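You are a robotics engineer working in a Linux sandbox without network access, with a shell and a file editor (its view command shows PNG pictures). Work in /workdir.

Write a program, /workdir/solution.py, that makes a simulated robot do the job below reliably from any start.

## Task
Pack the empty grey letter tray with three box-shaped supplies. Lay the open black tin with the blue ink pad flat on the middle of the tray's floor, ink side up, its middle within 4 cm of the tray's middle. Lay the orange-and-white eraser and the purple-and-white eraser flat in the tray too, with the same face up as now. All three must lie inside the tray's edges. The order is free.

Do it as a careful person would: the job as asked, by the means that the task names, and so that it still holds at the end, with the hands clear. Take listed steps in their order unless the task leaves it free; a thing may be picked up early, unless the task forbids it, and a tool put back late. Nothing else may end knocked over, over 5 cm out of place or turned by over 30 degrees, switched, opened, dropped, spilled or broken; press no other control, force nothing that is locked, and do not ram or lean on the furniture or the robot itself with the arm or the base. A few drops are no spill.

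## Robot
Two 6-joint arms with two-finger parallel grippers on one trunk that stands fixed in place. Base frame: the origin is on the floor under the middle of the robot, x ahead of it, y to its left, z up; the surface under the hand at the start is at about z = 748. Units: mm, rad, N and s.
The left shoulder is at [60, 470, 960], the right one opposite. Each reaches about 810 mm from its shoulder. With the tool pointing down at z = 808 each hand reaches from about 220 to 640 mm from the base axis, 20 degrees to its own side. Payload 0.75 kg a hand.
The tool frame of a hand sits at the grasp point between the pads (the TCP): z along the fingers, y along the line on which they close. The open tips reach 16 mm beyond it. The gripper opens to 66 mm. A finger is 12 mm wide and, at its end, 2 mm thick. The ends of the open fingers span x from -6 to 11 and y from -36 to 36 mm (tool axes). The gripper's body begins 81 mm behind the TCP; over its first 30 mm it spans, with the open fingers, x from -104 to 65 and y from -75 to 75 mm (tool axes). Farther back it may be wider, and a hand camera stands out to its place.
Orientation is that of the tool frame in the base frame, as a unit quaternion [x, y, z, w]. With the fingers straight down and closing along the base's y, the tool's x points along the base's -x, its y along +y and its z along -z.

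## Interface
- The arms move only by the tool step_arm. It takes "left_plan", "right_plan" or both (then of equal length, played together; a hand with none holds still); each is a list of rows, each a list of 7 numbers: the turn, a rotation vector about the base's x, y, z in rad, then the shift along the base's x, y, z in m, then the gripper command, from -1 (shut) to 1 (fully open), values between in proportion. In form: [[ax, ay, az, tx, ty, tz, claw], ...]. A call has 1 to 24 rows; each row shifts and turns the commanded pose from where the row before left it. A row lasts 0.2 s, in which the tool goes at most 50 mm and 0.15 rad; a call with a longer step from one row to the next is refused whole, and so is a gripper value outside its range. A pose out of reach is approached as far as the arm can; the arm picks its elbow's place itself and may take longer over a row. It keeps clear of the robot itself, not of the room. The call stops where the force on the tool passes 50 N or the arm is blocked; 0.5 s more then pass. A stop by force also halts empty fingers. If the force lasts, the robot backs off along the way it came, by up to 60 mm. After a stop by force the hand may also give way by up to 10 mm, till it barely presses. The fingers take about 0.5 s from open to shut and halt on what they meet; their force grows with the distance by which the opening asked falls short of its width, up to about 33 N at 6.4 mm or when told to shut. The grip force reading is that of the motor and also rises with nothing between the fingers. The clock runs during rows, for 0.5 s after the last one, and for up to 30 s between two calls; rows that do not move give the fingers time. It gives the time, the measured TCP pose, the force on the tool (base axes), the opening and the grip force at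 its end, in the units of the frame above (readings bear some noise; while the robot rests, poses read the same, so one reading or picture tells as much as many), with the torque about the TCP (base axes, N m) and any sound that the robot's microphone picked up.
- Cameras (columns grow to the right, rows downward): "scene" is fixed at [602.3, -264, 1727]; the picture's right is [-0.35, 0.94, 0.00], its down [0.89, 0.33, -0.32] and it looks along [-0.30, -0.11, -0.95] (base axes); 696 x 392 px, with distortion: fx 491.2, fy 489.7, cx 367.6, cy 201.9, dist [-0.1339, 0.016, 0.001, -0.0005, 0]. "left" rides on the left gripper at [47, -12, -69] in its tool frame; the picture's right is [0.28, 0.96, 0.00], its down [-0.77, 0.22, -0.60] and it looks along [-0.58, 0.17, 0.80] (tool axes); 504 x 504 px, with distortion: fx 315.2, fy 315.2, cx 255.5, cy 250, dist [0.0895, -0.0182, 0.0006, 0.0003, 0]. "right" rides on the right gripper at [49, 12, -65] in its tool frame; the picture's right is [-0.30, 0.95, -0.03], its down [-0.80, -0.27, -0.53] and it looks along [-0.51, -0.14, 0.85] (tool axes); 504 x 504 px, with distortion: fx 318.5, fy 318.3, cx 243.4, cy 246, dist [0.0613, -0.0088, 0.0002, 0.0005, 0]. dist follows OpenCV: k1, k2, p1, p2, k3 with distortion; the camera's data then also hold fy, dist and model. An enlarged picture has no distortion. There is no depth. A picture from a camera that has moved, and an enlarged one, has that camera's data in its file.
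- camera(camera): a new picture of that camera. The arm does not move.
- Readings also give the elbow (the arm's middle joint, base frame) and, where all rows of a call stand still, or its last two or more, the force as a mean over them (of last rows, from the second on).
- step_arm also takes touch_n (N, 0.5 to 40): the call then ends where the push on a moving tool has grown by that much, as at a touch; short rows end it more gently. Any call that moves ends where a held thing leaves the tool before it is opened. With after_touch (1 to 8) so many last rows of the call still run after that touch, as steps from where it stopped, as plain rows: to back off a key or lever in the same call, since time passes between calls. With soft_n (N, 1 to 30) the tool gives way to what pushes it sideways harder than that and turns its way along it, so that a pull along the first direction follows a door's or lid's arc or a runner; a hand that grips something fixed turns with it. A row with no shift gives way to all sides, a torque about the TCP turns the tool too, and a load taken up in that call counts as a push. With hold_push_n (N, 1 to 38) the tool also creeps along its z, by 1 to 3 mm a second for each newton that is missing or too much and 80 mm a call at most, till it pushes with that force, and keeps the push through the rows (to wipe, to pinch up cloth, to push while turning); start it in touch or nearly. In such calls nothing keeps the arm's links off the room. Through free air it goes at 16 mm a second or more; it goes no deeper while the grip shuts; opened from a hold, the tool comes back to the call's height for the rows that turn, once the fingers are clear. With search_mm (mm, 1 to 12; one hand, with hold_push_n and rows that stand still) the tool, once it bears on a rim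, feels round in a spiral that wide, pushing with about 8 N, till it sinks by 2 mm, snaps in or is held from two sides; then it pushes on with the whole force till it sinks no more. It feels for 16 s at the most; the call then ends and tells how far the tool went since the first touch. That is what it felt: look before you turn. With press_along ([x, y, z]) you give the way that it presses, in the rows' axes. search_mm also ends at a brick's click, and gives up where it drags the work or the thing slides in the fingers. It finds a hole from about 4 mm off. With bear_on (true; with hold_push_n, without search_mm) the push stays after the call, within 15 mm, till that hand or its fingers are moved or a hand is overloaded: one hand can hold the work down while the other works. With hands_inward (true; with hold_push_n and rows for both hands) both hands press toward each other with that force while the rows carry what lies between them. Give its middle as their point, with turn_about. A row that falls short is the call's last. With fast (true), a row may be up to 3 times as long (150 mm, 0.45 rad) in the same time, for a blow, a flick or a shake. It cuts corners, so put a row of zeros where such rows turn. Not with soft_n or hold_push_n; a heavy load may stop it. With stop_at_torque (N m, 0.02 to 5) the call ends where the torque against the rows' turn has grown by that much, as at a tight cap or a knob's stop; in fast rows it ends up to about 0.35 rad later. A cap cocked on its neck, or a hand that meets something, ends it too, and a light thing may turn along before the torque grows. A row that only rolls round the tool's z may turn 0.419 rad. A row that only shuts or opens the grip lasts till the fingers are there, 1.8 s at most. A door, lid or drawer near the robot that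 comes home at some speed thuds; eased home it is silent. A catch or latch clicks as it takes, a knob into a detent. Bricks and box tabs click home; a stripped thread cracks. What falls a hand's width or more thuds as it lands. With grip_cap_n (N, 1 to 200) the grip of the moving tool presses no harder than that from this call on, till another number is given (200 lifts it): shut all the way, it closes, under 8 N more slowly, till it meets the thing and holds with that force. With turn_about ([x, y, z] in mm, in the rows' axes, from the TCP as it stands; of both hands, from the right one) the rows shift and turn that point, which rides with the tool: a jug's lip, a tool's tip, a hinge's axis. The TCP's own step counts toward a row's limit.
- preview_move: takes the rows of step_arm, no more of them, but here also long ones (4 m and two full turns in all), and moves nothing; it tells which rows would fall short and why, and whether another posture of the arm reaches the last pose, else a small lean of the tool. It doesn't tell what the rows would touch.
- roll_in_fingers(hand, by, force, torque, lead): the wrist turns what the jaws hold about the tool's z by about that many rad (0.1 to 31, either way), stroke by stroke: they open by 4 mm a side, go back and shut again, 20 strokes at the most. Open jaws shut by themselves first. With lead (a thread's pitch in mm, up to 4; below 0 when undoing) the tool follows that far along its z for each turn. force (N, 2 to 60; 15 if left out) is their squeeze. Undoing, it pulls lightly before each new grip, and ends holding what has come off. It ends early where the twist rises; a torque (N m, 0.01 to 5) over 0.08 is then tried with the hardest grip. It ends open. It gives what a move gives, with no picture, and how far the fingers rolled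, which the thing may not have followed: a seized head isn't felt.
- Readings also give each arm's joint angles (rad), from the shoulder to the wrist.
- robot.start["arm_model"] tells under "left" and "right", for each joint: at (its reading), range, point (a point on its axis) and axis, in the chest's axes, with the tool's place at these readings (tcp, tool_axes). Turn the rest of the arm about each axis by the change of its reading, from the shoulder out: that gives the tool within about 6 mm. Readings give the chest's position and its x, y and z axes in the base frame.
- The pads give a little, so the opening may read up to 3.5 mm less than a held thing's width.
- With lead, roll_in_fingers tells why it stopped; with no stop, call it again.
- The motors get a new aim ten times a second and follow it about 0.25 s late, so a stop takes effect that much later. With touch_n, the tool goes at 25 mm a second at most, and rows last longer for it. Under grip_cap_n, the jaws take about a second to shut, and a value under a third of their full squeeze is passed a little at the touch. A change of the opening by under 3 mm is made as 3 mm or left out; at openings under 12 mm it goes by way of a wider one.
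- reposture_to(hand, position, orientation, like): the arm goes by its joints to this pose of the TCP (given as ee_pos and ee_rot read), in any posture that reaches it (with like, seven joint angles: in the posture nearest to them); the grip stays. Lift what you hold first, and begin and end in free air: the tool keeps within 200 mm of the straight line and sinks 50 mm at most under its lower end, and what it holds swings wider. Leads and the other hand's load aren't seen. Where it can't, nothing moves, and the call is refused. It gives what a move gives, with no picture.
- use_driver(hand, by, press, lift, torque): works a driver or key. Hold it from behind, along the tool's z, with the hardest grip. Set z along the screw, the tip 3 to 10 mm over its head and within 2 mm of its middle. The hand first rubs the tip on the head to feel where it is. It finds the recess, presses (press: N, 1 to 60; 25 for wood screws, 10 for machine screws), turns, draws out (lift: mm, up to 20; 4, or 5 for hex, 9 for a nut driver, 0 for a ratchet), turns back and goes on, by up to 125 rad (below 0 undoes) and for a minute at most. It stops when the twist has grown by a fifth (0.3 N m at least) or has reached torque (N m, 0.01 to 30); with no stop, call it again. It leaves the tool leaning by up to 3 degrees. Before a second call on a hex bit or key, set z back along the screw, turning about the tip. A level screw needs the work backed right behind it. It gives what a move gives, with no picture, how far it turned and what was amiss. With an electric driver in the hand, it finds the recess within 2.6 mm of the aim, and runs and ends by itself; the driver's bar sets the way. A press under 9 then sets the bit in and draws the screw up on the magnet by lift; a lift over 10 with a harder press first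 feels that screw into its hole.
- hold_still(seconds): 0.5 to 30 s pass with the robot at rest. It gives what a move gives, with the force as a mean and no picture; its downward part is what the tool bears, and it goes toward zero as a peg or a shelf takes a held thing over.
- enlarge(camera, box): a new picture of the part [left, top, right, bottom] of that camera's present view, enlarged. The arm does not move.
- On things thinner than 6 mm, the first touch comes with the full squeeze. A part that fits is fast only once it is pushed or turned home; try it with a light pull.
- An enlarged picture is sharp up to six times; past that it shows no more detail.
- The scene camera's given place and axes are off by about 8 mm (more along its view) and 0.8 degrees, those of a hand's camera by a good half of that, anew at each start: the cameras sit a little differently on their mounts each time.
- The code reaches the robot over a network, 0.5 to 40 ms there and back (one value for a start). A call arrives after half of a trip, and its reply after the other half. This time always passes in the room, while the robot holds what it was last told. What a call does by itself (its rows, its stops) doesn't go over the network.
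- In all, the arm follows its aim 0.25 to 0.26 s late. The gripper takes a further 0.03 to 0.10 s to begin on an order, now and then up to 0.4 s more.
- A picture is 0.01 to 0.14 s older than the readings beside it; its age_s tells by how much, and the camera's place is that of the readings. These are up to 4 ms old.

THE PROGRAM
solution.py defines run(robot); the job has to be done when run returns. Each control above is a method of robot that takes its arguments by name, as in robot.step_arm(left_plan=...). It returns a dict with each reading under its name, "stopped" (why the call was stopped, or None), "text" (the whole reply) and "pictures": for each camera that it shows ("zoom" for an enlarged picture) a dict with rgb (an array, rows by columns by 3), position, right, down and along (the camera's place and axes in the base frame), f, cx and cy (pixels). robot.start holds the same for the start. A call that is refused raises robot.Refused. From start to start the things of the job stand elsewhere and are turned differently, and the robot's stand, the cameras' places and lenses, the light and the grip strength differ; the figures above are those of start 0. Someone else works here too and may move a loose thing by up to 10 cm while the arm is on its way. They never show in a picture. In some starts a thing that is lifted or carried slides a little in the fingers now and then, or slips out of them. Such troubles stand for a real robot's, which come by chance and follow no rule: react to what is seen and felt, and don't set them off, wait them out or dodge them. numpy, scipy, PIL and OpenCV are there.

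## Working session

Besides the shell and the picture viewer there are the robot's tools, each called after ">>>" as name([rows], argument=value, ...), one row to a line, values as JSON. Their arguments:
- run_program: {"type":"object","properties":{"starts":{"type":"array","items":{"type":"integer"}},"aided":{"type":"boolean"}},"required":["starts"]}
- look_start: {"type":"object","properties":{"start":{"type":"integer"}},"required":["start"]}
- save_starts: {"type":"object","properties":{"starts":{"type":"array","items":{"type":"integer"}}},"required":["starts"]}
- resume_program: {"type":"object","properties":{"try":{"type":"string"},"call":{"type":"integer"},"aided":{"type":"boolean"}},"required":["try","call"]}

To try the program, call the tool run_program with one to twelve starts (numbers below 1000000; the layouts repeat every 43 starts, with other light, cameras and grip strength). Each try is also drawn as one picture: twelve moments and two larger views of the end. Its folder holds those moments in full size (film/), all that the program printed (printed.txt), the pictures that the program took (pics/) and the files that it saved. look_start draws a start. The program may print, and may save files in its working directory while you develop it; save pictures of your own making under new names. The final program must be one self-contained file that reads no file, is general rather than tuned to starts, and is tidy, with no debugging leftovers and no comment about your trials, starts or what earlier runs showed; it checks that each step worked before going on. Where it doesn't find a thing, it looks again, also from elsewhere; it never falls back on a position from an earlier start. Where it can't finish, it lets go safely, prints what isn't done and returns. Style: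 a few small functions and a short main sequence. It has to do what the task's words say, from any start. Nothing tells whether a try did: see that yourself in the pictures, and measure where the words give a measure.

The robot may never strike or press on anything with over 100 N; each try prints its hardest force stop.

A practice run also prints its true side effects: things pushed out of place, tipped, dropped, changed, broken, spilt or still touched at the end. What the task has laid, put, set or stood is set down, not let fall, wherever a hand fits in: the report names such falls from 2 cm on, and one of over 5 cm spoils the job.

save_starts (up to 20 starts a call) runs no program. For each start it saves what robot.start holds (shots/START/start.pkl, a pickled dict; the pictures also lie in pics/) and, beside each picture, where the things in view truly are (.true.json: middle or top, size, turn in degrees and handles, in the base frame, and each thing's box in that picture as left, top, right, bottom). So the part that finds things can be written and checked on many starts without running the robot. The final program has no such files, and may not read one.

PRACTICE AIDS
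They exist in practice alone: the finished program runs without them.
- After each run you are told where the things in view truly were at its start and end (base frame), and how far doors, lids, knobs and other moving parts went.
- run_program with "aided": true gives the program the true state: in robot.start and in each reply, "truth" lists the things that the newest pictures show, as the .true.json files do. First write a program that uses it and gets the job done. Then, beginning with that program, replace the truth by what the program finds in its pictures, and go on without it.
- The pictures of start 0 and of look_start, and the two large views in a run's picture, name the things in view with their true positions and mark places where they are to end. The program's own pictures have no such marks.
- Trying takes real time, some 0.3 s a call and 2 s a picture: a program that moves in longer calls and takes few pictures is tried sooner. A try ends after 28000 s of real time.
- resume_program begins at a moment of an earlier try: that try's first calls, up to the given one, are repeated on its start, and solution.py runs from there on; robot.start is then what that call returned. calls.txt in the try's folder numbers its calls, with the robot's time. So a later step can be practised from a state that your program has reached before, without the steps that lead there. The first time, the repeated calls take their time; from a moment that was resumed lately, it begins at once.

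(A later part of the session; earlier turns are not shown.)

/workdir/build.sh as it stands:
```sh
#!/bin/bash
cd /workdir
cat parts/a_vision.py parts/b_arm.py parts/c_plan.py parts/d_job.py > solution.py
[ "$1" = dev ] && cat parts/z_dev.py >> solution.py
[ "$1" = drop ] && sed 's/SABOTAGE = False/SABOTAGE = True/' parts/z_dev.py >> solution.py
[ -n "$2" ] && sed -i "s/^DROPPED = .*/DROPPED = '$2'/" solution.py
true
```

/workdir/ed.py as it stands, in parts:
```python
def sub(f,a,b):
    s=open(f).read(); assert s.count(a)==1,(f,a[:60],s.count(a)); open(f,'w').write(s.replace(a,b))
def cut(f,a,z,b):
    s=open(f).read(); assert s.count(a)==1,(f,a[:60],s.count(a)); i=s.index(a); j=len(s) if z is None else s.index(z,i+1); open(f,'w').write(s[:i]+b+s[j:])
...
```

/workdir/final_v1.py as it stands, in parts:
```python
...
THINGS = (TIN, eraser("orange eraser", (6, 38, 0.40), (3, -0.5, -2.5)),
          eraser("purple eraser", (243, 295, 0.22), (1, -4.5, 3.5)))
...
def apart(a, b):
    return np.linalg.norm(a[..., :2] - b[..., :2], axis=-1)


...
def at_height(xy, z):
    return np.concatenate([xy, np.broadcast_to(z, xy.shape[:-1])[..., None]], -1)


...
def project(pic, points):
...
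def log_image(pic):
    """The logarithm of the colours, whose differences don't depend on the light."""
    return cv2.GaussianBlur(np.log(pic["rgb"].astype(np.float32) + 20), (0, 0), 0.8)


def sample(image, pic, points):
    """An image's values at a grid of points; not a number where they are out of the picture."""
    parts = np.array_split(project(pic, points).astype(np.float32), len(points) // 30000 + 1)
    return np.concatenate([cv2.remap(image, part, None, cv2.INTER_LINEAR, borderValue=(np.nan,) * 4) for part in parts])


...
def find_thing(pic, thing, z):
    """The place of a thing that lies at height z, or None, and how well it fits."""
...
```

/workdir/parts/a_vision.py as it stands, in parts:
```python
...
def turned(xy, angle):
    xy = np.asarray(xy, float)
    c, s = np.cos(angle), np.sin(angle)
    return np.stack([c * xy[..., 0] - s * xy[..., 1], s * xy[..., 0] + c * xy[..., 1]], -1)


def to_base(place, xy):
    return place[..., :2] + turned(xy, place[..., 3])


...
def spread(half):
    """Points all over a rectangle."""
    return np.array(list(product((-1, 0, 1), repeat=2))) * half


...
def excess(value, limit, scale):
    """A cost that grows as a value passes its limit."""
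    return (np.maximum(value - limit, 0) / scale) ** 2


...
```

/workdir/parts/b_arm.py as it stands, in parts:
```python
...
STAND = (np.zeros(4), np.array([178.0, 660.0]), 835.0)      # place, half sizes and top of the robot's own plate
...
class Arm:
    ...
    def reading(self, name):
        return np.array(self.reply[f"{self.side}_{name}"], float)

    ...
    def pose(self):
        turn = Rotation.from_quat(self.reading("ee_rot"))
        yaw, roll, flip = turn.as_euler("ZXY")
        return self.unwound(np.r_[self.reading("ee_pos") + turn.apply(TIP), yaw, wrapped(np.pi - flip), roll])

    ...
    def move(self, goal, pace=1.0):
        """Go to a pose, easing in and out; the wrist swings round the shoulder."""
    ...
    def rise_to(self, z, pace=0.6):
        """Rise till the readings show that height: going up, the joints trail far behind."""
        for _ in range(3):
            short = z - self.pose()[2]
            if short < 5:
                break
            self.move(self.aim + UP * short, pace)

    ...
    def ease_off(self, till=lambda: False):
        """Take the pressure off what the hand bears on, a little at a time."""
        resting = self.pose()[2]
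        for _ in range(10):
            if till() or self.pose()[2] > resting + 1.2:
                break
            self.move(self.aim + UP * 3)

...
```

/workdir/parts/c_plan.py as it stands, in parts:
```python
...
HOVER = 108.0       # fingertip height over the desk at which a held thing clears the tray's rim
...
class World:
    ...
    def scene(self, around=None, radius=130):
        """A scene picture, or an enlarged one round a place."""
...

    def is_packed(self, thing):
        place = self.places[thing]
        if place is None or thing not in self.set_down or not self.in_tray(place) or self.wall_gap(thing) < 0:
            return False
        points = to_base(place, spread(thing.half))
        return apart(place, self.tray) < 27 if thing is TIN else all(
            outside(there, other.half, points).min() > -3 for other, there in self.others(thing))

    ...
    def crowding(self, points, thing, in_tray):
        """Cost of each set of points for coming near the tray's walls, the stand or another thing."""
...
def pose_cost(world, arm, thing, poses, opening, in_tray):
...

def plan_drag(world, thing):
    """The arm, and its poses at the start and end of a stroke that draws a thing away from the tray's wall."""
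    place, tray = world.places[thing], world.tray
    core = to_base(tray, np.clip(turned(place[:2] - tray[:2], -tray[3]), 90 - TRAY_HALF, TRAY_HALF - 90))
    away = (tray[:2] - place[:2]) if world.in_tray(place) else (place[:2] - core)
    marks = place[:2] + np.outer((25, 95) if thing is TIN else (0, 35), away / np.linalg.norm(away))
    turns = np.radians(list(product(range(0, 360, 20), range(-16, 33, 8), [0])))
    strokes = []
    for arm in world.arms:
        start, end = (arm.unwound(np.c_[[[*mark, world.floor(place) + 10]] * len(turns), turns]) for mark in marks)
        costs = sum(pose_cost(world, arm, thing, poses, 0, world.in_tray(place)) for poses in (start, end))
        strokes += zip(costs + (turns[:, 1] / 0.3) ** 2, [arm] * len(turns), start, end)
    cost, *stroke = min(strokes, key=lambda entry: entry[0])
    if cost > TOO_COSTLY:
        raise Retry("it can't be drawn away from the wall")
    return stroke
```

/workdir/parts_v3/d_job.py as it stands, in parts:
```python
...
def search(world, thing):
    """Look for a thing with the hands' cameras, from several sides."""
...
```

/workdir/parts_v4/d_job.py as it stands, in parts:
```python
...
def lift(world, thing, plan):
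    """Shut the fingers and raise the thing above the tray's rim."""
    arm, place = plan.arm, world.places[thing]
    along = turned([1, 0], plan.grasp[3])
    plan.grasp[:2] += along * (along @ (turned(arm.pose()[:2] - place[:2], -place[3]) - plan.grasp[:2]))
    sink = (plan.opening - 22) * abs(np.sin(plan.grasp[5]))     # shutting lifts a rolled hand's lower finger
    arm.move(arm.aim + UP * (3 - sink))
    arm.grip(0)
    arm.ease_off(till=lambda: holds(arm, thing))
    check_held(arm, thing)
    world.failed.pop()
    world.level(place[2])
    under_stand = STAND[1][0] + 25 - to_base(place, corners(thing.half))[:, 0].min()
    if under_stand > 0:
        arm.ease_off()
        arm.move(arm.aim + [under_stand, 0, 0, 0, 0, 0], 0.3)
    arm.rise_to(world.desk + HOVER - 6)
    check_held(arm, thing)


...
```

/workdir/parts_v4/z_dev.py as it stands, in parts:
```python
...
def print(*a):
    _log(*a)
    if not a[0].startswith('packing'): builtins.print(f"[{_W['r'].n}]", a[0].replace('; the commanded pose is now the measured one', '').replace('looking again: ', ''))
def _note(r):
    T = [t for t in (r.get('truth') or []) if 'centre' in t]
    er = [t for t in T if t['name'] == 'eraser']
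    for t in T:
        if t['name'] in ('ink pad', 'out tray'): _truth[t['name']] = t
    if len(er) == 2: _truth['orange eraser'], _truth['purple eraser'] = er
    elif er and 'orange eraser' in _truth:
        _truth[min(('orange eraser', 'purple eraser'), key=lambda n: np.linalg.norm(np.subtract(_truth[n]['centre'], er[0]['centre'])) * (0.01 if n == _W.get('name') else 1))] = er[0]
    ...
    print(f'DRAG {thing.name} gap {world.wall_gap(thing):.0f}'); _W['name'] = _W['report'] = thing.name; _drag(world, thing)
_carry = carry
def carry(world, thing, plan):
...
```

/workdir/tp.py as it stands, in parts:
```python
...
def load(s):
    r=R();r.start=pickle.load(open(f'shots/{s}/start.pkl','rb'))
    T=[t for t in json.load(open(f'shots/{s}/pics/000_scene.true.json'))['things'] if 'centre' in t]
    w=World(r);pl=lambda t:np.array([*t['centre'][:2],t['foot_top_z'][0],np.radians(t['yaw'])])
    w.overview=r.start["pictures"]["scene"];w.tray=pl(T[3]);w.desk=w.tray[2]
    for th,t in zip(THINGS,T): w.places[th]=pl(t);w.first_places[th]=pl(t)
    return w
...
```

```bash
cd /workdir; python3 - <<'E'
from PIL import Image, ImageDraw
import glob
fs=[f'shots/{i}/pics/000_scene.png' for i in range(20)]+[sorted(glob.glob(f'runs/026_start{i}/pics/*scene.png'))[0] for i in range(20,30)]
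M=Image.new('RGB',(348*5,196*6))
for k,f in enumerate(fs):
    i=Image.open(f).convert('RGB').resize((348,196),Image.LANCZOS); ImageDraw.Draw(i).text((3,3),str(k),fill=(255,0,0)); M.paste(i,(348*(k%5),196*(k//5)))
M.save('/tmp/a.png')
E
python3 t8.py 015; head -70 runs/026_start25/calls.txt | cut -c1-220
```

```text
('er', 0, 0) {'ok': 69, 'miss': 2, 'drop': 1}
('er', 0, 1) {'ok': 29, 'drop': 4}
('er', 6, 0) {'ok': 29, 'miss': 1, 'drop': 4}
('er', 6, 1) {'ok': 8}
('er', 12, 0) {'ok': 10, 'drop': 2}
('er', 12, 1) {'ok': 6}
('er', 18, 0) {'miss': 2, 'ok': 3}
('er', 18, 1) {'miss': 2, 'ok': 1}
('tin', 0, 28) {'ok': 48, 'drop': 3}
('tin', 0, 52) {'ok': 1}
('tin', 12, 28) {'ok': 11}
('tin', 12, 40) {'drop': 1, 'ok': 1}
('tin', 12, 52) {'ok': 1, 'miss': 1}
('tin', 24, 28) {'drop': 4, 'ok': 7}
('tin', 24, 40) {'ok': 1, 'drop': 2}
('tin', 36, 28) {'ok': 2, 'drop': 1}
[('015/4', '[28]', 'i', 34, 1), ('015/8', '[120]', 'o', 16, 2), ('016/17', '[33]', 'i', 0, 1), ('018/50', '[30]', 'i', 8, 1), ('019/53', '[97]', 'o', -30, 1), ('020/45', '[152]', 'o', -8, 1), ('020/50', '[155]', 'o', 0, 1), ('020/50', '[460]', 'p', -24, 1), ('020/52', '[34]', 'i', -16, 1), ('020/52', '[665]', 'p', 34, 1), ('023/45', '[258]', 'o', 0, 1), ('023/51', '[40]', 'i', -24, 1), ('023/51', '[76]', 'i', -24, 1), ('023/51', '[162]', 'o', 16, 2), ('024/90', '[48]', 'i', 28, 2), ('024/90', '[74]', 'i', 34, 1), ('024/90', '[105]', 'i', 34, 2), ('024/96', '[507]', 'p', 8, 1), ('024/98', '[30]', 'i', 40, 1), ('025/103', '[33]', 'i', 0, 1), ('025/96', '[163]', 'p', 0, 1), ('025/99', '[82]', 'o', 22, 1)]
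1 2.3 s step_arm
2 5.8 s step_arm
3 7.2 s step_arm
4 10.1 s step_arm
5 10.1 s camera
6 10.9 s enlarge
7 12.4 s enlarge
8 12.5 s enlarge
9 12.6 s enlarge
10 17.9 s step_arm
11 19.6 s step_arm
12 19.6 s camera
13 20.6 s step_arm
14 21.9 s step_arm
15 21.9 s camera
16 23.6 s step_arm
17 24.3 s step_arm
18 25.6 s step_arm
19 30.5 s step_arm
20 30.5 s camera
21 31.1 s enlarge
22 32.5 s enlarge
23 32.6 s enlarge
24 32.8 s enlarge
25 35.6 s step_arm
26 37.2 s step_arm
27 37.2 s camera
28 38.2 s step_arm
29 39.5 s step_arm
30 39.5 s camera
31 40.4 s step_arm
32 41.1 s step_arm
33 41.9 s step_arm
34 42.6 s step_arm
35 43.3 s step_arm
36 44.0 s step_arm
37 44.7 s step_arm
38 45.4 s step_arm
39 46.1 s step_arm
40 46.9 s step_arm
41 47.6 s step_arm
42 47.6 s camera
43 48.5 s step_arm
44 52.0 s step_arm
45 53.7 s step_arm
46 54.4 s step_arm
47 55.3 s step_arm
48 56.7 s step_arm
49 59.4 s step_arm
50 59.4 s camera
51 60.0 s enlarge
52 61.4 s enlarge
53 61.5 s enlarge
54 65.3 s step_arm
55 66.0 s step_arm
56 66.0 s camera
57 66.9 s step_arm
58 70.6 s step_arm
59 74.3 s step_arm
60 75.0 s step_arm
61 75.0 s camera
62 75.9 s step_arm
63 79.6 s step_arm
64 82.6 s step_arm
65 83.3 s step_arm
66 83.3 s camera
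67 86.4 s step_arm
68 89.4 s step_arm
69 90.1 s step_arm
70 90.1 s camera
```

View /tmp/a.png

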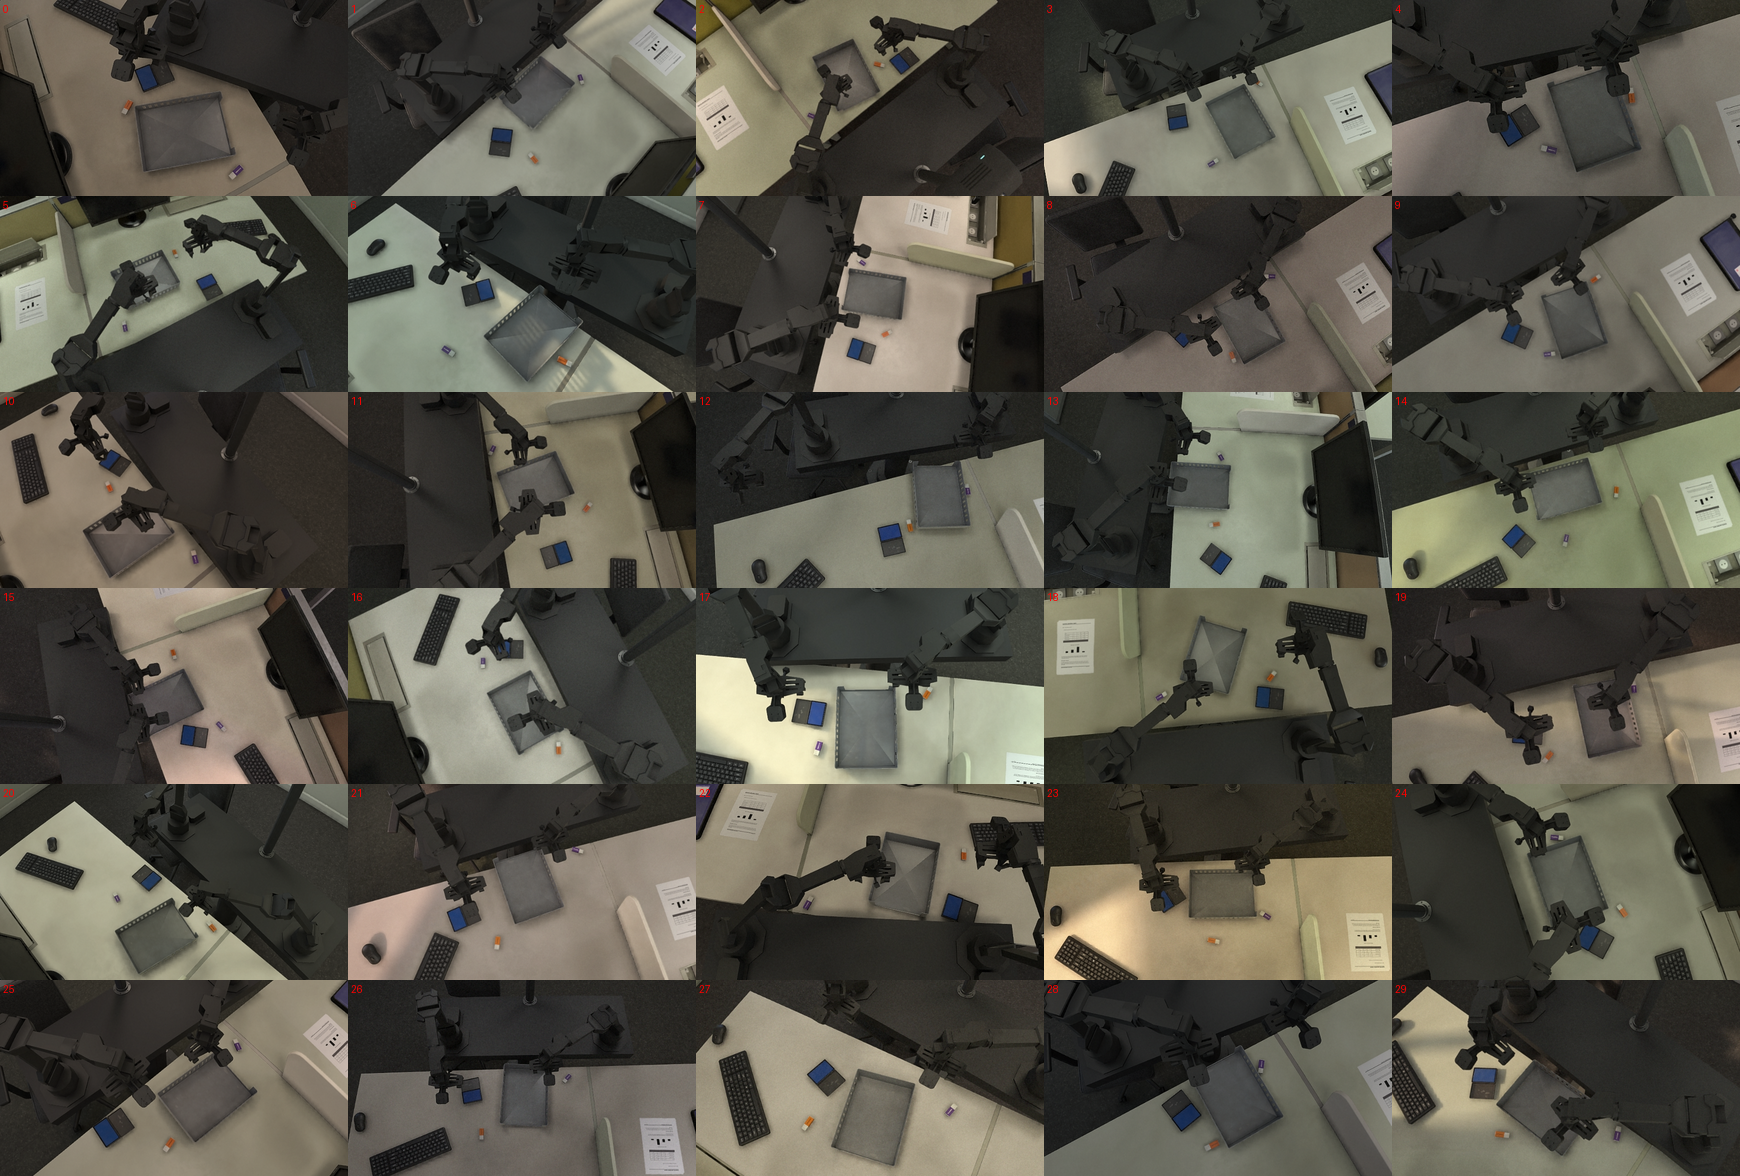

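```bash
cd /workdir; cat > t10.py <<'E'
import glob,re,sys,numpy as np
np.set_printoptions(suppress=True,precision=0)
def arr(s): return np.array(s.split(),float)
for f in sorted(glob.glob('runs/*/log.txt')):
    if f[5:8]<sys.argv[1]: continue
    L=open(f).read().splitlines(); 
    try: M={int(l[1:l.index(']')]):l for l in open(f.replace('log.txt','moves.txt'))}
    except: continue
    name=None; last=None; held=0
    for i,l in enumerate(L):
        m=re.search(r'PLAN (ink pad|\w+ eraser) (?:\w+ )?(left|right) at \[(.*?)\] ypr \[(.*?)\]',l)
        if m: name=m[1]; held=0; pitch=arr(m[4])[1]; tip0=None
        m=re.search(r'hand (ink pad|\w+ eraser) \[(.*?)\]',l)
        if m: last=arr(m[2])
        m=re.search(r'held\? .* tip \[(.*?)\]',l)
        if m:
            held+=1
            if held==1: tip0=arr(m[1])
        if 'looking again' in l and name and ('left the tool' in l or 'not in the fingers' in l and held>1) and tip0 is not None:
            n=int(l[1:l.index(']')]); tip=arr(re.search(r'-> \[(.*?)\]',M[n])[1])
            after=None
            for k in L[i:i+12]:
                m=re.search(r'scene %s \[(.*?)\](.*)'%name,k)
                if m: after=arr(m[1]); rest=m[2]; break
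            if after is None: print(f,n,name,'lost'); continue
            d=after[:2]-last[:2]-(tip-tip0)[:2]; u=(tip0-last[:3])[:2]; u/=np.linalg.norm(u)
            print(f[5:-8],n,name[:6],'pitch',int(pitch),'hand moved',tip-tip0,'landed',d,'toward pinch %.0f'%(d@u),'turn %.0f'%np.degrees((after[3]-last[3]+np.pi)%(2*np.pi)-np.pi),rest[-8:])
E
python3 t10.py 008; grep PLAN runs/027*/log.txt | grep ink; cat mv.sh; ./mv.sh 027_start22 20 40
```

```text
015_start4 28 ink pa pitch 34 hand moved [ -6.   8. 101.] landed [ 1. -1.] toward pinch -1 turn -6 5 tilt 0
015_start8 120 orange pitch 16 hand moved [-95.  81. 110.] landed [-41.  67.] toward pinch 38 turn 172 tilt 180
016_start17 33 ink pa pitch 0 hand moved [-14.  -5. 106.] landed [3. 2.] toward pinch -3 turn 6 2 tilt 0
018_start50 30 ink pa pitch 8 hand moved [-14.  -6. 104.] landed [6. 6.] toward pinch 8 turn 6 1 tilt 0
019_start53 97 orange pitch -30 hand moved [ -5.  -3. 106.] landed [ -1. -55.] toward pinch 55 turn -29 1 tilt 0
020_start45 152 orange pitch -8 hand moved [ -4.  -5. 101.] landed [-26. -11.] toward pinch -0 turn 57 tilt 180
020_start50 155 orange pitch 0 hand moved [ -8.  -7. 106.] landed [23. 13.] toward pinch 1 turn -23 tilt 180
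020_start50 460 purple pitch -24 hand moved [ -5.  -1. 109.] landed [ 5. -3.] toward pinch 4 turn 6 tilt 180
020_start52 34 ink pa pitch -16 hand moved [ -9.  -3. 102.] landed [ 4. -3.] toward pinch 5 turn 0 1 tilt 0
020_start52 665 purple pitch 34 hand moved [ -6.  -0. 106.] landed [-74.  71.] toward pinch 62 turn 34 tilt 180
023_start45 258 orange pitch 0 hand moved [ -9.  -4. 108.] landed [12. -1.] toward pinch 12 turn 11 1 tilt 0
023_start51 40 ink pa pitch -24 hand moved [ 24.  -2. 103.] landed [-1. -3.] toward pinch -2 turn 0 3 tilt 0
023_start51 76 ink pa pitch -24 hand moved [ -0.  -3. 102.] landed [ 2. -4.] toward pinch 3 turn 0 3 tilt 0
023_start51 162 orange pitch 16 hand moved [ -4.  -1. 108.] landed [-9. -0.] toward pinch 9 turn 6 3 tilt 0
024_start90 48 ink pa pitch 28 hand moved [ 35.  65. 112.] landed [35.  6.] toward pinch 24 turn 11 2 tilt 0
024_start90 74 ink pa pitch 34 hand moved [-2.  3. 96.] landed [-42.  -7.] toward pinch 43 turn 0 2 tilt 0
024_start90 105 ink pa pitch 34 hand moved [-2.  4. 98.] landed [-52.  -4.] toward pinch 52 turn -6 2 tilt 0
024_start96 507 purple pitch 8 hand moved [-12.   7. 108.] landed [31.  7.] toward pinch 19 turn 40 tilt 180
024_start98 30 ink pa pitch 40 hand moved [ -9.  -6. 101.] landed [-4. -1.] toward pinch -2 turn 0 2 tilt 0
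025_start103 33 ink pa pitch 0 hand moved [-12.  -3. 104.] landed [-18.  -2.] toward pinch 18 turn 0 2 tilt 0
025_start96 163 purple pitch 0 hand moved [-11.   8. 109.] landed [ 4. -6.] toward pinch -4 turn -34 2 tilt 0
025_start99 82 orange pitch 22 hand moved [ -6.   5. 107.] landed [-18.  25.] toward pinch -5 turn -22 tilt 180
runs/027_start22/log.txt:[9] PLAN ink pad as_it_lay right at [-54.   28.    3.7] ypr [270.  -8.   0.] open 40.0 (0.1s)
runs/027_start22/log.txt:[26] PLAN ink pad as_it_lay right at [-54.  28.   3.] ypr [270.   0.   0.] open 40.0 (0.1s)
runs/027_start24/log.txt:[9] PLAN ink pad as_it_lay right at [-54.  28.   3.] ypr [270.   0.   0.] open 40.0 (0.1s)
#!/bin/bash
awk -F'[][]' "\$2>=$2 && \$2<=$3" runs/$1/moves.txt | sed 's/  */ /g; s/\[ /[/g' | cut -c1-150
[20] t25.5 r n4 d[29.7 29.1 97.5] -> [324.1 -439.1 952.5] [71.6 -0.4 1.7] F[1.8 -1.1 -8.8] w66.0/66.0 g0.1 
[21] t30.0 r n20 d[-43.1 -191.7 0. ] -> [281. -620.7 955. ] [-34.1 -1. 0.1] F[3. -1.3 -1.8] w66.0/66.0 g0.1 
[27] t37.0 r n20 d[44.3 179.5 0. ] -> [327.8 -450.3 955.2] [71.4 0.3 1.4] F[5.3 -0.1 -4.7] w66.0/66.0 g0.2 
[28] t38.5 r n5 d[19.8 1.5 -92. ] -> [349.1 -447.8 872.7] [71.4 0.6 0.1] F[2.5 -0.8 6.8] w66.0/66.0 g0.1 
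[30] t39.6 r n1 d[1.2 -0.3 -10. ] -> [349.8 -447.8 862.2] [72.3 0.6 0.3] F[1.8 0.6 6.7] w66.0/66.0 g0.0 
[31] t40.9 r n4 d[0. 0. -61.5] -> [348.9 -448.2 801.6] [72.3 0.5 0.3] F[3.3 0.6 6.8] w40.0/40.0 g0.0 
[33] t41.8 r n1 d[-5.9 -5.6 -3. ] -> [343.6 -452.4 796.5] [71.9 0.5 0.3] F[3.6 0.9 5.7] w40.0/40.0 g0.0 
[34] t42.8 r n2 d[0. 0. -26.5] -> [344.2 -453.1 772.3] [72. 0.6 0. ] F[3.9 0.4 7.1] w40.0/40.0 g0.0 
[35] t43.5 r n1 d[-0.5 -0.3 -2.5] -> [343.7 -453.4 769.6] [72. 0.6 0.1] F[3.2 1.7 7.7] w40.0/40.0 g0.1 
[36] t44.2 r n1 d[-0.3 -0.2 -2.5] -> [343.8 -453.6 766.3] [72. 0.6 0.1] F[2.9 2.3 5.8] w40.0/40.0 g0.1 
[37] t45.0 r n1 d[-0.3 -0.1 -2.5] -> [343.7 -453.7 763.8] [71.9 0.6 0. ] F[3.3 0.8 7.1] w40.0/40.0 g0.1 
[38] t45.7 r n1 d[-0.3 -0. -2.5] -> [343. -453.8 761.2] [71.9 0.6 0. ] F[4. 0.7 7.5] w40.0/40.0 g0.1 
[39] t46.5 r n1 d[-0. 0. -2.5] -> [342.7 -454. 759. ] [71.9 0.5 0.1] F[2.2 0.2 5.5] w40.0/40.0 g0.0 
[40] t47.2 r n1 d[0.1 0.1 -2.5] -> [343.1 -453.8 756.6] [71.9 0.6 0.1] F[2.5 -0.6 6.5] w40.0/40.0 g0.0 
```

```bash
cd /workdir; cat ed.py; cat > t11.py <<'E'
import glob,pickle,json,re,numpy as np,cv2
exec(open('final_v1.py').read())
from PIL import Image,ImageDraw
def edge(pic,place,desk):
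    image=log_image(pic).mean(-1)
    grid=np.stack(np.meshgrid(np.arange(-150,0,5),np.arange(-100,101,10)),-1)+place[:2]
    dark=sample(image,pic,at_height(grid,desk))<np.percentile(image,(10,90)).mean()
    return 5*(dark.mean(0)<0.75).sum()
seen={}
for f in sorted(glob.glob('runs/*/tray.pkl')):
    k=int(re.search(r'start(\d+)',f)[1])%43; d=pickle.load(open(f,'rb'))
    if 'resum' in f or len(d['truth'])<4 or apart(np.array(d['truth']['ink pad']['centre']),np.array(d['truth']['out tray']['centre']))<150: continue
    seen[k]=d
ims=[]
for k in sorted(seen):
    d=seen[k]; pic=d['pic']; im=Image.fromarray(pic['rgb']); dr=ImageDraw.Draw(im); out=[]
    for t in THINGS:
        p,_=find_thing(pic,t,749)
        if p is None: out.append(None); continue
        g=edge(pic,p,749); out.append((int(p[0]),int(g)))
        a=project(pic,np.array([[p[0]-g,p[1]-60,749],[p[0]-g,p[1]+60,749]])); dr.line(list(map(tuple,a)),fill=(255,0,0) if g<110 else (0,255,0),width=3)
    print(k,out); dr.text((3,3),str(k),fill=(255,0,0)); ims.append(im.resize((348,196),Image.LANCZOS))
M=Image.new('RGB',(348*5,196*((len(ims)+4)//5)))
for k,i in enumerate(ims): M.paste(i,(348*(k%5),196*(k//5)))
M.save('/tmp/a.png')
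E
python3 t11.py
```

```text
def sub(f,a,b):
    s=open(f).read(); assert s.count(a)==1,(f,a[:60],s.count(a)); open(f,'w').write(s.replace(a,b))
def cut(f,a,z,b):
    s=open(f).read(); assert s.count(a)==1,(f,a[:60],s.count(a)); i=s.index(a); j=len(s) if z is None else s.index(z,i+1); open(f,'w').write(s[:i]+b+s[j:])
A,B,C,D,Z=(f'/workdir/parts/{n}.py' for n in('a_vision','b_arm','c_plan','d_job','z_dev'))
0 [(256, 50), (425, 120), (515, 150)]
1 [(429, 140), (609, 150), (501, 150)]
2 [(310, 75), (382, 150), (368, 150)]
3 [(340, 130), (360, 100), (659, 150)]
4 [(407, 145), (395, 150), (525, 150)]
5 [(272, 95), (578, 150), (295, 110)]
6 [(354, 150), (421, 150), (652, 150)]
7 [(495, 150), (610, 150), (354, 100)]
8 [(243, 75), (505, 150), (253, 80)]
9 [(445, 150), (400, 150), (617, 150)]
10 [(312, 55), (405, 150), (247, 50)]
11 [(481, 150), (692, 150), (227, 25)]
12 [(606, 150), (555, 150), (428, 150)]
13 [(580, 150), (551, 150), (531, 150)]
14 [(576, 150), (482, 150), (645, 150)]
15 [(488, 150), (495, 150), (647, 150)]
16 [(329, 125), (315, 110), (499, 150)]
17 [(396, 150), (317, 95), (554, 145)]
18 [(288, 95), (401, 150), (359, 150)]
19 [(364, 140), (498, 150), (282, 110)]
22 [(266, 35), (537, 150), (259, 45)]
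24 [(447, 145), (608, 150), (438, 150)]
```

View /tmp/a.png

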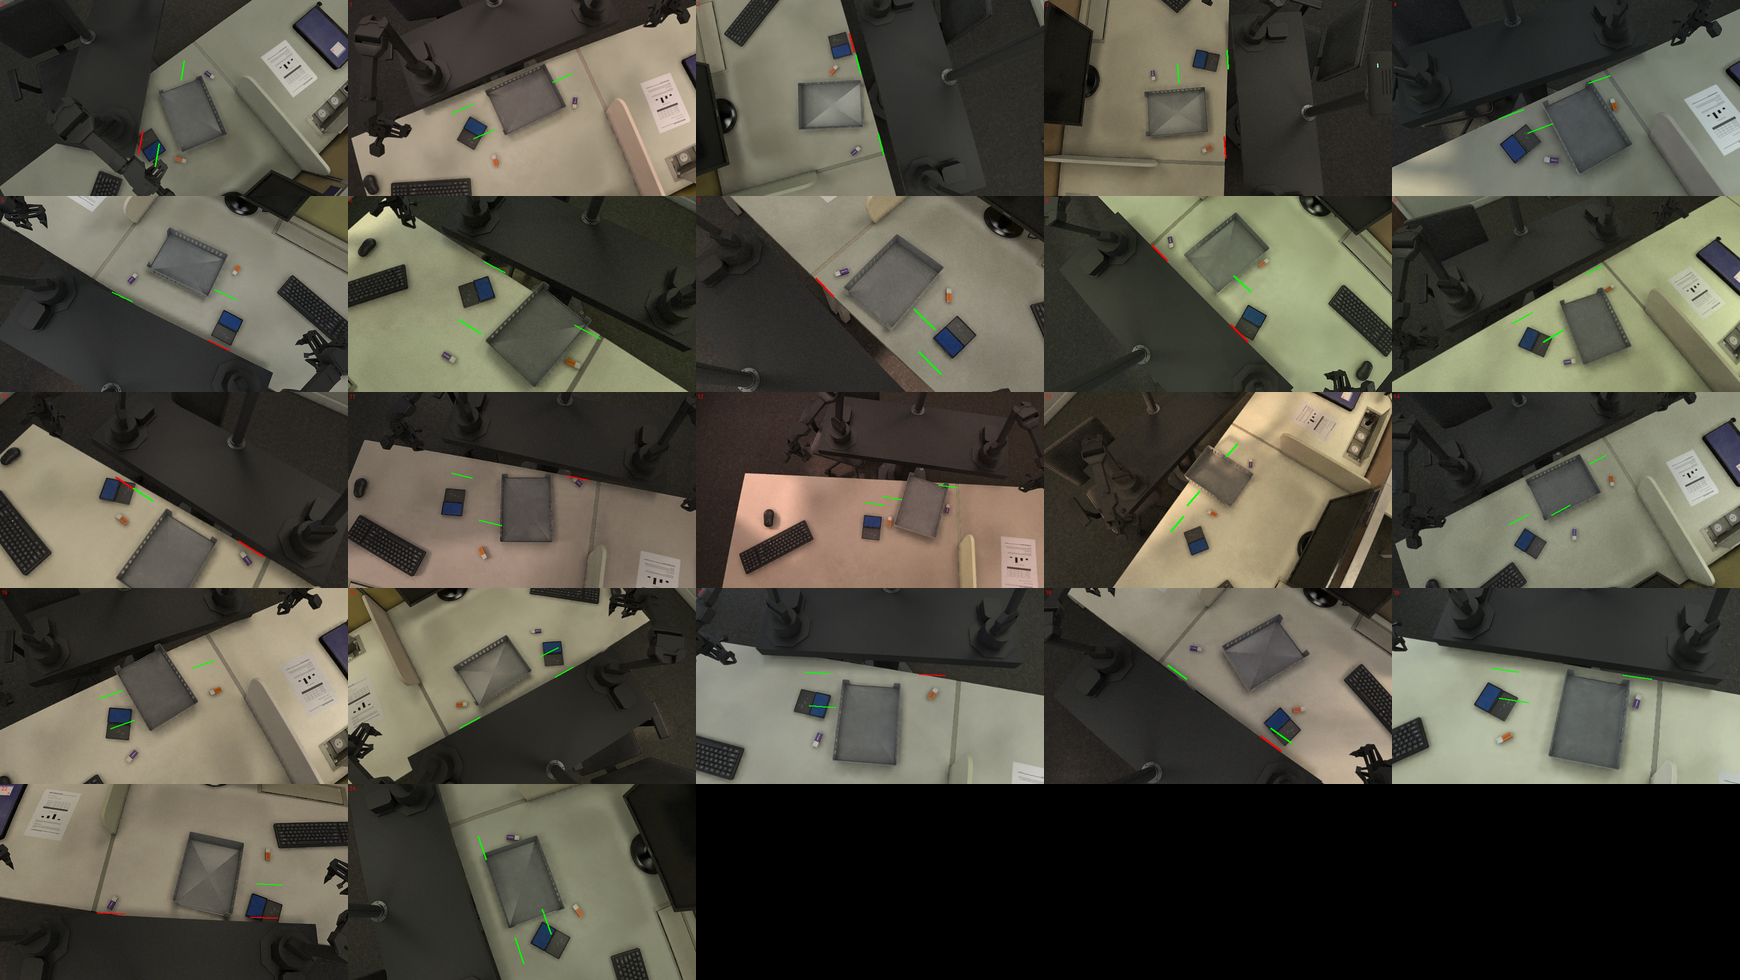

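```bash
cd /workdir; python3 - <<'E'
from ed import *
sub(C,'''    def is_packed(self, thing):''','''    def edge_gap(self, place):
        """How far, up to 150 mm, a place is from the dark beyond the desk's near edge."""
        image, gaps = log_image(self.overview).mean(-1), np.arange(150, -1, -5)
        grid = place[:2] - self.offset - np.stack(np.meshgrid(gaps, np.arange(-100, 101, 10)), -1)
        dark = sample(image, self.overview, at_height(grid, self.desk)) < np.percentile(image, (10, 90)).mean()
        return gaps[np.argmin(dark.mean(0) > 0.6)]

    def is_packed(self, thing):''')
sub(C,'''def plan_drag(world, thing):''','''def plan_slide(world, thing, arm):
    """The shift, if any, that takes a held thing out from under the stand and away from the desk's edge."""
    place = world.places[thing]
    in_tray = world.in_tray(place)
    shifts = np.pad([turned([length, 0], way) for length in range(0, 81, 20) for way in np.arange(-2, 3) * 0.4],
                    ((0, 0), (0, 4)))
    outline = at_height(to_base(place, spread(thing.half)), world.desk - 100)
    costs = excess(STAND[1][0] + 25 - outline[:, 0].min(), shifts[:, 0], 3)
    costs += 0 if in_tray else excess(120 - world.edge_gap(place), shifts[:, 0], 20)
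    if costs[0] <= 1:
        return shifts[0]
    for part in (shifts / 2, shifts):
        costs += world.crowding(outline + part[:, None, :3], thing, in_tray)
        costs += pose_cost(world, arm, thing, arm.pose() + part, arm.reading("gripper_width"), in_tray)
    return shifts[np.argmin(costs + np.linalg.norm(shifts, axis=1) / 40)]


def plan_drag(world, thing):''')
cut(D,'''    under_stand = STAND''','''    arm.rise_to(world.desk + HOVER - 6)''','''    slide = plan_slide(world, thing, arm)
    if slide.any():
        arm.ease_off()
        arm.move(arm.aim + slide, 0.3)
        place[:2] += slide[:2]
''')
sub(Z,'''_carry = carry''','''_ps = plan_slide
def plan_slide(world, thing, arm):
    s = _ps(world, thing, arm)
    (print if s.any() else _log)(f"slide {thing.name[:6]} gap {world.edge_gap(world.places[thing])} {s[:2].round()}")
    return s
_carry = carry''')
E
./build.sh dev; python3 smoke.py | tail -8; cat tp.py
```

```text
3/0: 1 [149] all three lie in the tray; 1/1: 12 [469] not done: orange eraser; 8/2: 13 [466] all three lie in the tray; 12/3: 19 [493] not done: orange eraser, purple eraser; 5/4: 3 [150] all three lie in the tray; 9/5: 28 [615] not done: orange eraser, purple eraser; 14/6: 13 [421] not done: orange eraser; 0/7: 21 [660] not done: orange eraser
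import pickle,json,time,sys,os
from multiprocessing import Pool
exec(''.join(open(f'parts/{n}.py').read() for n in('a_vision','b_arm','c_plan','d_job')))
np.set_printoptions(suppress=True,precision=0)
class R: pass
def load(s):
    r=R();r.start=pickle.load(open(f'shots/{s}/start.pkl','rb'))
    T=[t for t in json.load(open(f'shots/{s}/pics/000_scene.true.json'))['things'] if 'centre' in t]
    w=World(r);pl=lambda t:np.array([*t['centre'][:2],t['foot_top_z'][0],np.radians(t['yaw'])])
    w.overview=r.start["pictures"]["scene"];w.tray=pl(T[3]);w.desk=w.tray[2]
    for th,t in zip(THINGS,T): w.places[th]=pl(t);w.first_places[th]=pl(t)
    return w
def step(w,th,manner=as_it_lay):
    p=make_plan(w,th,manner)
    if p is None: return None
    a=p.arm.unwound(placed(w.places[th],p.grasp));L=manner(p.grasp);c,B=best_target(w,th,p.arm,L,a,*target_choices(w,th,manner));b=B[-1]
    yaw=b[3]-L[-1,3];t=np.r_[b[:2]-turned(L[-1,:2],yaw),b[2]-L[-1,2],yaw]
    ca=pose_cost(w,p.arm,th,a[None],p.opening,w.in_tray(w.places[th]))[0];w.places[th]=t;w.set_down.add(th)
    return max(ca,c),f" | {th.name[0].upper()}{p.arm.side[0]} {p.grasp[0]:.0f},{p.grasp[1]:.0f} p{np.degrees(p.grasp[4]):.0f} r{np.degrees(p.grasp[5]):.0f} t{apart(t,w.tray):.0f} c{ca:.0f},{c:.0f}"
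def sim(w):
    o='';worst=0
    for th in THINGS:
      for k in range(4):
        if w.is_packed(th): break
        r=step(w,th)
        if r is None: o+=' | NONE';worst=99;break
        o+=r[1];worst=max(worst,r[0])
      else: o+=' LOOP';worst=98
    return worst,o
def one(s): return f'{s:2d}'+sim(load(s))[1]
if __name__=='__main__':
    for o in Pool(4).map(one,list(map(int,sys.argv[1:])) or sorted(map(int,os.listdir('shots')))): print(o)
```

>>> run_program(starts=[129,131,137,139,140,149,150,151,154,25])

```text
start 129: the program ran to its end; ended at 209 s after 221 calls; force stops 0; side effects: none; picture: runs/028_start129/film.png
truly, at the start (base frame, mm): ink pad middle [248.0, -527.0, 756.0], turned 44.0 degrees; out tray top [438.0, -322.0, 752.0], turned -149.0 degrees; eraser middle [421.0, -577.0, 754.0], turned -4.0 degrees; eraser middle [513.0, -81.0, 754.0], turned -28.0 degrees; out tray middle [438.0, -322.0, 781.0], turned -149.0 degrees
truly, at the end (base frame, mm): ink pad middle [430.0, -326.0, 760.0], turned 136.0 degrees; out tray top [438.0, -322.0, 752.0], turned -149.0 degrees; eraser middle [515.0, -383.0, 758.0], turned 47.0 degrees; eraser middle [363.0, -240.0, 758.0], turned 47.0 degrees; window monitor minus button middle [545.0, -879.0, 865.0], slid to -0.0 (shut 0.0, open 2.0); window monitor plus button middle [531.0, -895.0, 865.0], slid to -0.0 (shut 0.0, open 2.0); window monitor input button middle [517.0, -910.0, 865.0], slid to -0.0 (shut 0.0, open 2.0); window monitor power button middle [502.0, -926.0, 865.0], slid to -0.0 (shut 0.0, open 2.0); out tray middle [438.0, -322.0, 781.0], turned -149.0 degrees; window monitor screen middle [703.0, -773.0, 1009.0], turned to 9.0 degrees (shut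 0.0, open 15.0)
truly, parts that move: window monitor minus button slides from 0 (shut) to 2 (open) mm: -0 at the start, -0 to -0 on the way, -0 at the end; window monitor plus button slides from 0 (shut) to 2 (open) mm: -0 at the start, -0 to -0 on the way, -0 at the end; window monitor screen turns from 0 (shut) to 15 (open) degrees: 9 at the start, 9 to 9 on the way, 9 at the end; window monitor input button slides from 0 (shut) to 2 (open) mm: -0 at the start, -0 to -0 on the way, -0 at the end; window monitor power button slides from 0 (shut) to 2 (open) mm: -0 at the start, -0 to -0 on the way, -0 at the end
[26] it is not under the hand
[35] DRAG ink pad gap 13
[67] a pose was out of reach
[93] slide ink pa gap 60 [ 56. -57.]
[221] all three lie in the tray

start 131: the program ran to its end; ended at 182 s after 180 calls; force stops 0; side effects: none; picture: runs/028_start131/film.png
truly, at the start (base frame, mm): ink pad middle [324.0, -343.0, 765.0], turned -180.0 degrees; out tray top [451.0, -18.0, 761.0], turned -102.0 degrees; eraser middle [394.0, -210.0, 763.0], turned -143.0 degrees; eraser middle [384.0, 263.0, 763.0], turned -152.0 degrees; out tray middle [451.0, -18.0, 789.0], turned -102.0 degrees
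truly, at the end (base frame, mm): ink pad middle [443.0, -18.0, 769.0], turned 170.0 degrees; out tray top [450.0, -18.0, 761.0], turned -102.0 degrees; eraser middle [338.0, -32.0, 767.0], turned -97.0 degrees; eraser middle [356.0, 64.0, 767.0], turned -100.0 degrees; computer mouse middle [490.0, -938.0, 776.0], turned -84.0 degrees
[26] slide ink pa gap 75 [37. 16.]
[180] all three lie in the tray

start 137: the program ran to its end; ended at 732 s after 698 calls; force stops 0; side effects: eraser tipped; picture: runs/028_start137/film.png
truly, at the start (base frame, mm): ink pad middle [256.0, -263.0, 749.0], turned 105.0 degrees; out tray top [420.0, 65.0, 745.0], turned -94.0 degrees; eraser middle [523.0, -102.0, 747.0], turned -11.0 degrees; eraser middle [262.0, 320.0, 747.0], turned -123.0 degrees; out tray middle [420.0, 65.0, 774.0], turned -94.0 degrees
truly, at the end (base frame, mm): 
[13] it is not where it was expected
[46] slide ink pa gap 90 [37. 16.]
[54] stopped in row 4 (right hand): the held thing left the tool
[83] slide ink pa gap 105 [14. 14.]
[156] it is not in the fingers
[164] DRAG orange eraser gap 7
[209] rolled_over
[628] slide purple gap 95 [20.  0.]
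[638] stopped in row 5 (left hand): the held thing left the tool
[698] not done: orange eraser

start 139: the program ran to its end; ended at 242 s after 231 calls; force stops 0; side effects: none; picture: runs/028_start139/film.png
truly, at the start (base frame, mm): ink pad middle [302.0, -330.0, 765.0], turned 24.0 degrees; out tray top [425.0, 54.0, 761.0], turned -88.0 degrees; eraser middle [395.0, -222.0, 763.0], turned -95.0 degrees; eraser middle [233.0, 311.0, 763.0], turned -111.0 degrees; out tray middle [425.0, 54.0, 789.0], turned -88.0 degrees
truly, at the end (base frame, mm): ink pad middle [427.0, 58.0, 769.0], turned 138.0 degrees; out tray top [425.0, 55.0, 761.0], turned -88.0 degrees; eraser middle [319.0, -11.0, 767.0], turned -27.0 degrees; eraser middle [318.0, 116.0, 767.0], turned -91.0 degrees; computer mouse middle [475.0, -912.0, 776.0], turned -94.0 degrees; report page middle [637.0, 774.0, 758.0], its own corners [[489.0, 880.0, 758.0], [488.0, 670.0, 759.0], [785.0, 669.0, 758.0], [786.0, 879.0, 759.0]], 100% lying open
[17] it is not where it was expected
[50] stopped in row 5 (right hand): the held thing left the tool
[193] slide purple gap 50 [60.  0.]
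[231] all three lie in the tray

start 140: the program ran to its end; ended at 225 s after 221 calls; force stops 0; side effects: none; picture: runs/028_start140/film.png
truly, at the start (base frame, mm): ink pad middle [485.0, -451.0, 757.0], turned 99.0 degrees; out tray top [429.0, -70.0, 753.0], turned -77.0 degrees; eraser middle [698.0, -229.0, 755.0], turned 41.0 degrees; eraser middle [225.0, 164.0, 755.0], turned -122.0 degrees; out tray middle [429.0, -70.0, 781.0], turned -77.0 degrees
truly, at the end (base frame, mm): ink pad middle [421.0, -75.0, 761.0], turned 130.0 degrees; out tray top [427.0, -73.0, 753.0], turned -76.0 degrees; eraser middle [508.0, 3.0, 759.0], turned 40.0 degrees; eraser middle [299.0, -51.0, 759.0], turned -93.0 degrees
truly, parts that move: window monitor minus button slides from 0 (shut) to 2 (open) mm: -0 at the start, -0 to -0 on the way, -0 at the end; window monitor plus button slides from 0 (shut) to 2 (open) mm: -0 at the start, -0 to -0 on the way, -0 at the end; window monitor input button slides from 0 (shut) to 2 (open) mm: -0 at the start, -0 to -0 on the way, -0 at the end; window monitor power button slides from 0 (shut) to 2 (open) mm: -0 at the start, -0 to -0 on the way, -0 at the end; window monitor screen turns from 0 (shut) to 15 (open) degrees: 9 at the start, 9 to 9 on the way, 9 at the end
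[146] it is not where it was expected
[179] slide purple gap 65 [ 55. -23.]
[221] all three lie in the tray

start 149: the program ran to its end; ended at 255 s after 235 calls; force stops 0; side effects: none; picture: runs/028_start149/film.png
truly, at the start (base frame, mm): ink pad middle [400.0, -360.0, 766.0], turned -173.0 degrees; out tray top [573.0, -47.0, 762.0], turned -98.0 degrees; eraser middle [323.0, 97.0, 763.0], turned -93.0 degrees; eraser middle [605.0, -373.0, 763.0], turned -101.0 degrees; out tray middle [573.0, -47.0, 790.0], turned -98.0 degrees
truly, at the end (base frame, mm): ink pad middle [551.0, -60.0, 770.0], turned 176.0 degrees; out tray top [570.0, -45.0, 762.0], turned -98.0 degrees; eraser middle [450.0, 38.0, 767.0], turned -99.0 degrees; eraser middle [456.0, -100.0, 767.0], turned -94.0 degrees
[32] slide ink pa gap 70 [40.  0.]
[69] it is not where it was expected
[79] it is not where it was expected
[153] slide orange gap 50 [56. 57.]
[235] all three lie in the tray

start 150: the program ran to its end; ended at 182 s after 178 calls; force stops 0; side effects: none; picture: runs/028_start150/film.png
truly, at the start (base frame, mm): ink pad middle [443.0, -489.0, 752.0], turned 6.0 degrees; out tray top [391.0, -138.0, 748.0], turned -89.0 degrees; eraser middle [618.0, -369.0, 750.0], turned -25.0 degrees; eraser middle [295.0, 185.0, 750.0], turned 54.0 degrees; out tray middle [391.0, -138.0, 777.0], turned -89.0 degrees
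truly, at the end (base frame, mm): ink pad middle [383.0, -140.0, 756.0], turned 1.0 degrees; out tray top [391.0, -139.0, 748.0], turned -89.0 degrees; eraser middle [487.0, -183.0, 754.0], turned 3.0 degrees; eraser middle [284.0, -99.0, 754.0], turned 94.0 degrees
truly, parts that move: window monitor minus button slides from 0 (shut) to 2 (open) mm: -0 at the start, -0 to -0 on the way, -0 at the end; window monitor plus button slides from 0 (shut) to 2 (open) mm: -0 at the start, -0 to -0 on the way, -0 at the end; window monitor input button slides from 0 (shut) to 2 (open) mm: -0 at the start, -0 to -0 on the way, -0 at the end; window monitor power button slides from 0 (shut) to 2 (open) mm: -0 at the start, -0 to -0 on the way, -0 at the end
[140] slide purple gap 25 [ 74. -31.]
[178] all three lie in the tray

start 151: the program ran to its end; ended at 190 s after 187 calls; force stops 0; side effects: none; picture: runs/028_start151/film.png
truly, at the start (base frame, mm): ink pad middle [251.0, -423.0, 749.0], turned 162.0 degrees; out tray top [403.0, -180.0, 745.0], turned -101.0 degrees; eraser middle [527.0, -461.0, 747.0], turned -6.0 degrees; eraser middle [252.0, 238.0, 747.0], turned -23.0 degrees; out tray middle [403.0, -180.0, 774.0], turned -101.0 degrees
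truly, at the end (base frame, mm): ink pad middle [396.0, -188.0, 753.0], turned 168.0 degrees; out tray top [399.0, -181.0, 745.0], turned -101.0 degrees; eraser middle [494.0, -250.0, 751.0], turned -10.0 degrees; eraser middle [293.0, -99.0, 751.0], turned 82.0 degrees; keyboard middle [656.0, -731.0, 754.0], turned -84.0 degrees
truly, parts that move: window monitor power button slides from 0 (shut) to 2 (open) mm: -0 at the start, -0 to -0 on the way, -0 at the end; window monitor input button slides from 0 (shut) to 2 (open) mm: -0 at the start, -0 to -0 on the way, -0 at the end; window monitor plus button slides from 0 (shut) to 2 (open) mm: -0 at the start, -0 to -0 on the way, -0 at the end; window monitor minus button slides from 0 (shut) to 2 (open) mm: -0 at the start, -0 to -0 on the way, -0 at the end
[17] it is not where it was expected
[151] slide purple gap 45 [ 56. -57.]
[187] all three lie in the tray

start 154: the program ran to its end; ended at 211 s after 188 calls; force stops 0; side effects: none; picture: runs/028_start154/film.png
truly, at the start (base frame, mm): ink pad middle [326.0, -410.0, 764.0], turned 0.0 degrees; out tray top [460.0, -12.0, 760.0], turned 180.0 degrees; eraser middle [525.0, -268.0, 761.0], turned -73.0 degrees; eraser middle [358.0, 271.0, 761.0], turned 159.0 degrees; out tray middle [460.0, -12.0, 788.0], turned 180.0 degrees
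truly, at the end (base frame, mm): ink pad middle [454.0, -3.0, 768.0], turned -146.0 degrees; out tray top [460.0, -12.0, 760.0], turned 180.0 degrees; eraser middle [519.0, -123.0, 765.0], turned -177.0 degrees; eraser middle [392.0, 104.0, 765.0], turned 32.0 degrees; computer mouse middle [570.0, -892.0, 775.0], turned -65.0 degrees; report page middle [665.0, 700.0, 756.0], its own corners [[515.0, 802.0, 756.0], [519.0, 592.0, 757.0], [816.0, 598.0, 756.0], [812.0, 808.0, 757.0]], 100% lying open; report page middle [667.0, 703.0, 756.0], its own corners [[516.0, 805.0, 756.0], [521.0, 595.0, 756.0], [817.0, 602.0, 756.0], [813.0, 812.0, 757.0]], 100% lying open
[12] it is not where it was expected
[39] slide ink pa gap 65 [55. 23.]
[188] all three lie in the tray

start 25: the program ran to its end; ended at 184 s after 179 calls; force stops 0; side effects: none; picture: runs/028_start25/film.png
truly, at the start (base frame, mm): ink pad middle [326.0, -410.0, 764.0], turned 0.0 degrees; out tray top [460.0, -12.0, 760.0], turned 180.0 degrees; eraser middle [525.0, -268.0, 761.0], turned -73.0 degrees; eraser middle [358.0, 271.0, 761.0], turned 159.0 degrees; out tray middle [460.0, -12.0, 788.0], turned 180.0 degrees
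truly, at the end (base frame, mm): ink pad middle [444.0, -32.0, 768.0], turned 92.0 degrees; out tray top [460.0, -12.0, 760.0], turned 180.0 degrees; eraser middle [491.0, -138.0, 765.0], turned -177.0 degrees; eraser middle [423.0, 82.0, 765.0], turned 180.0 degrees; computer mouse middle [570.0, -892.0, 775.0], turned -65.0 degrees
[33] slide ink pa gap 60 [60.  0.]
[179] all three lie in the tray
```

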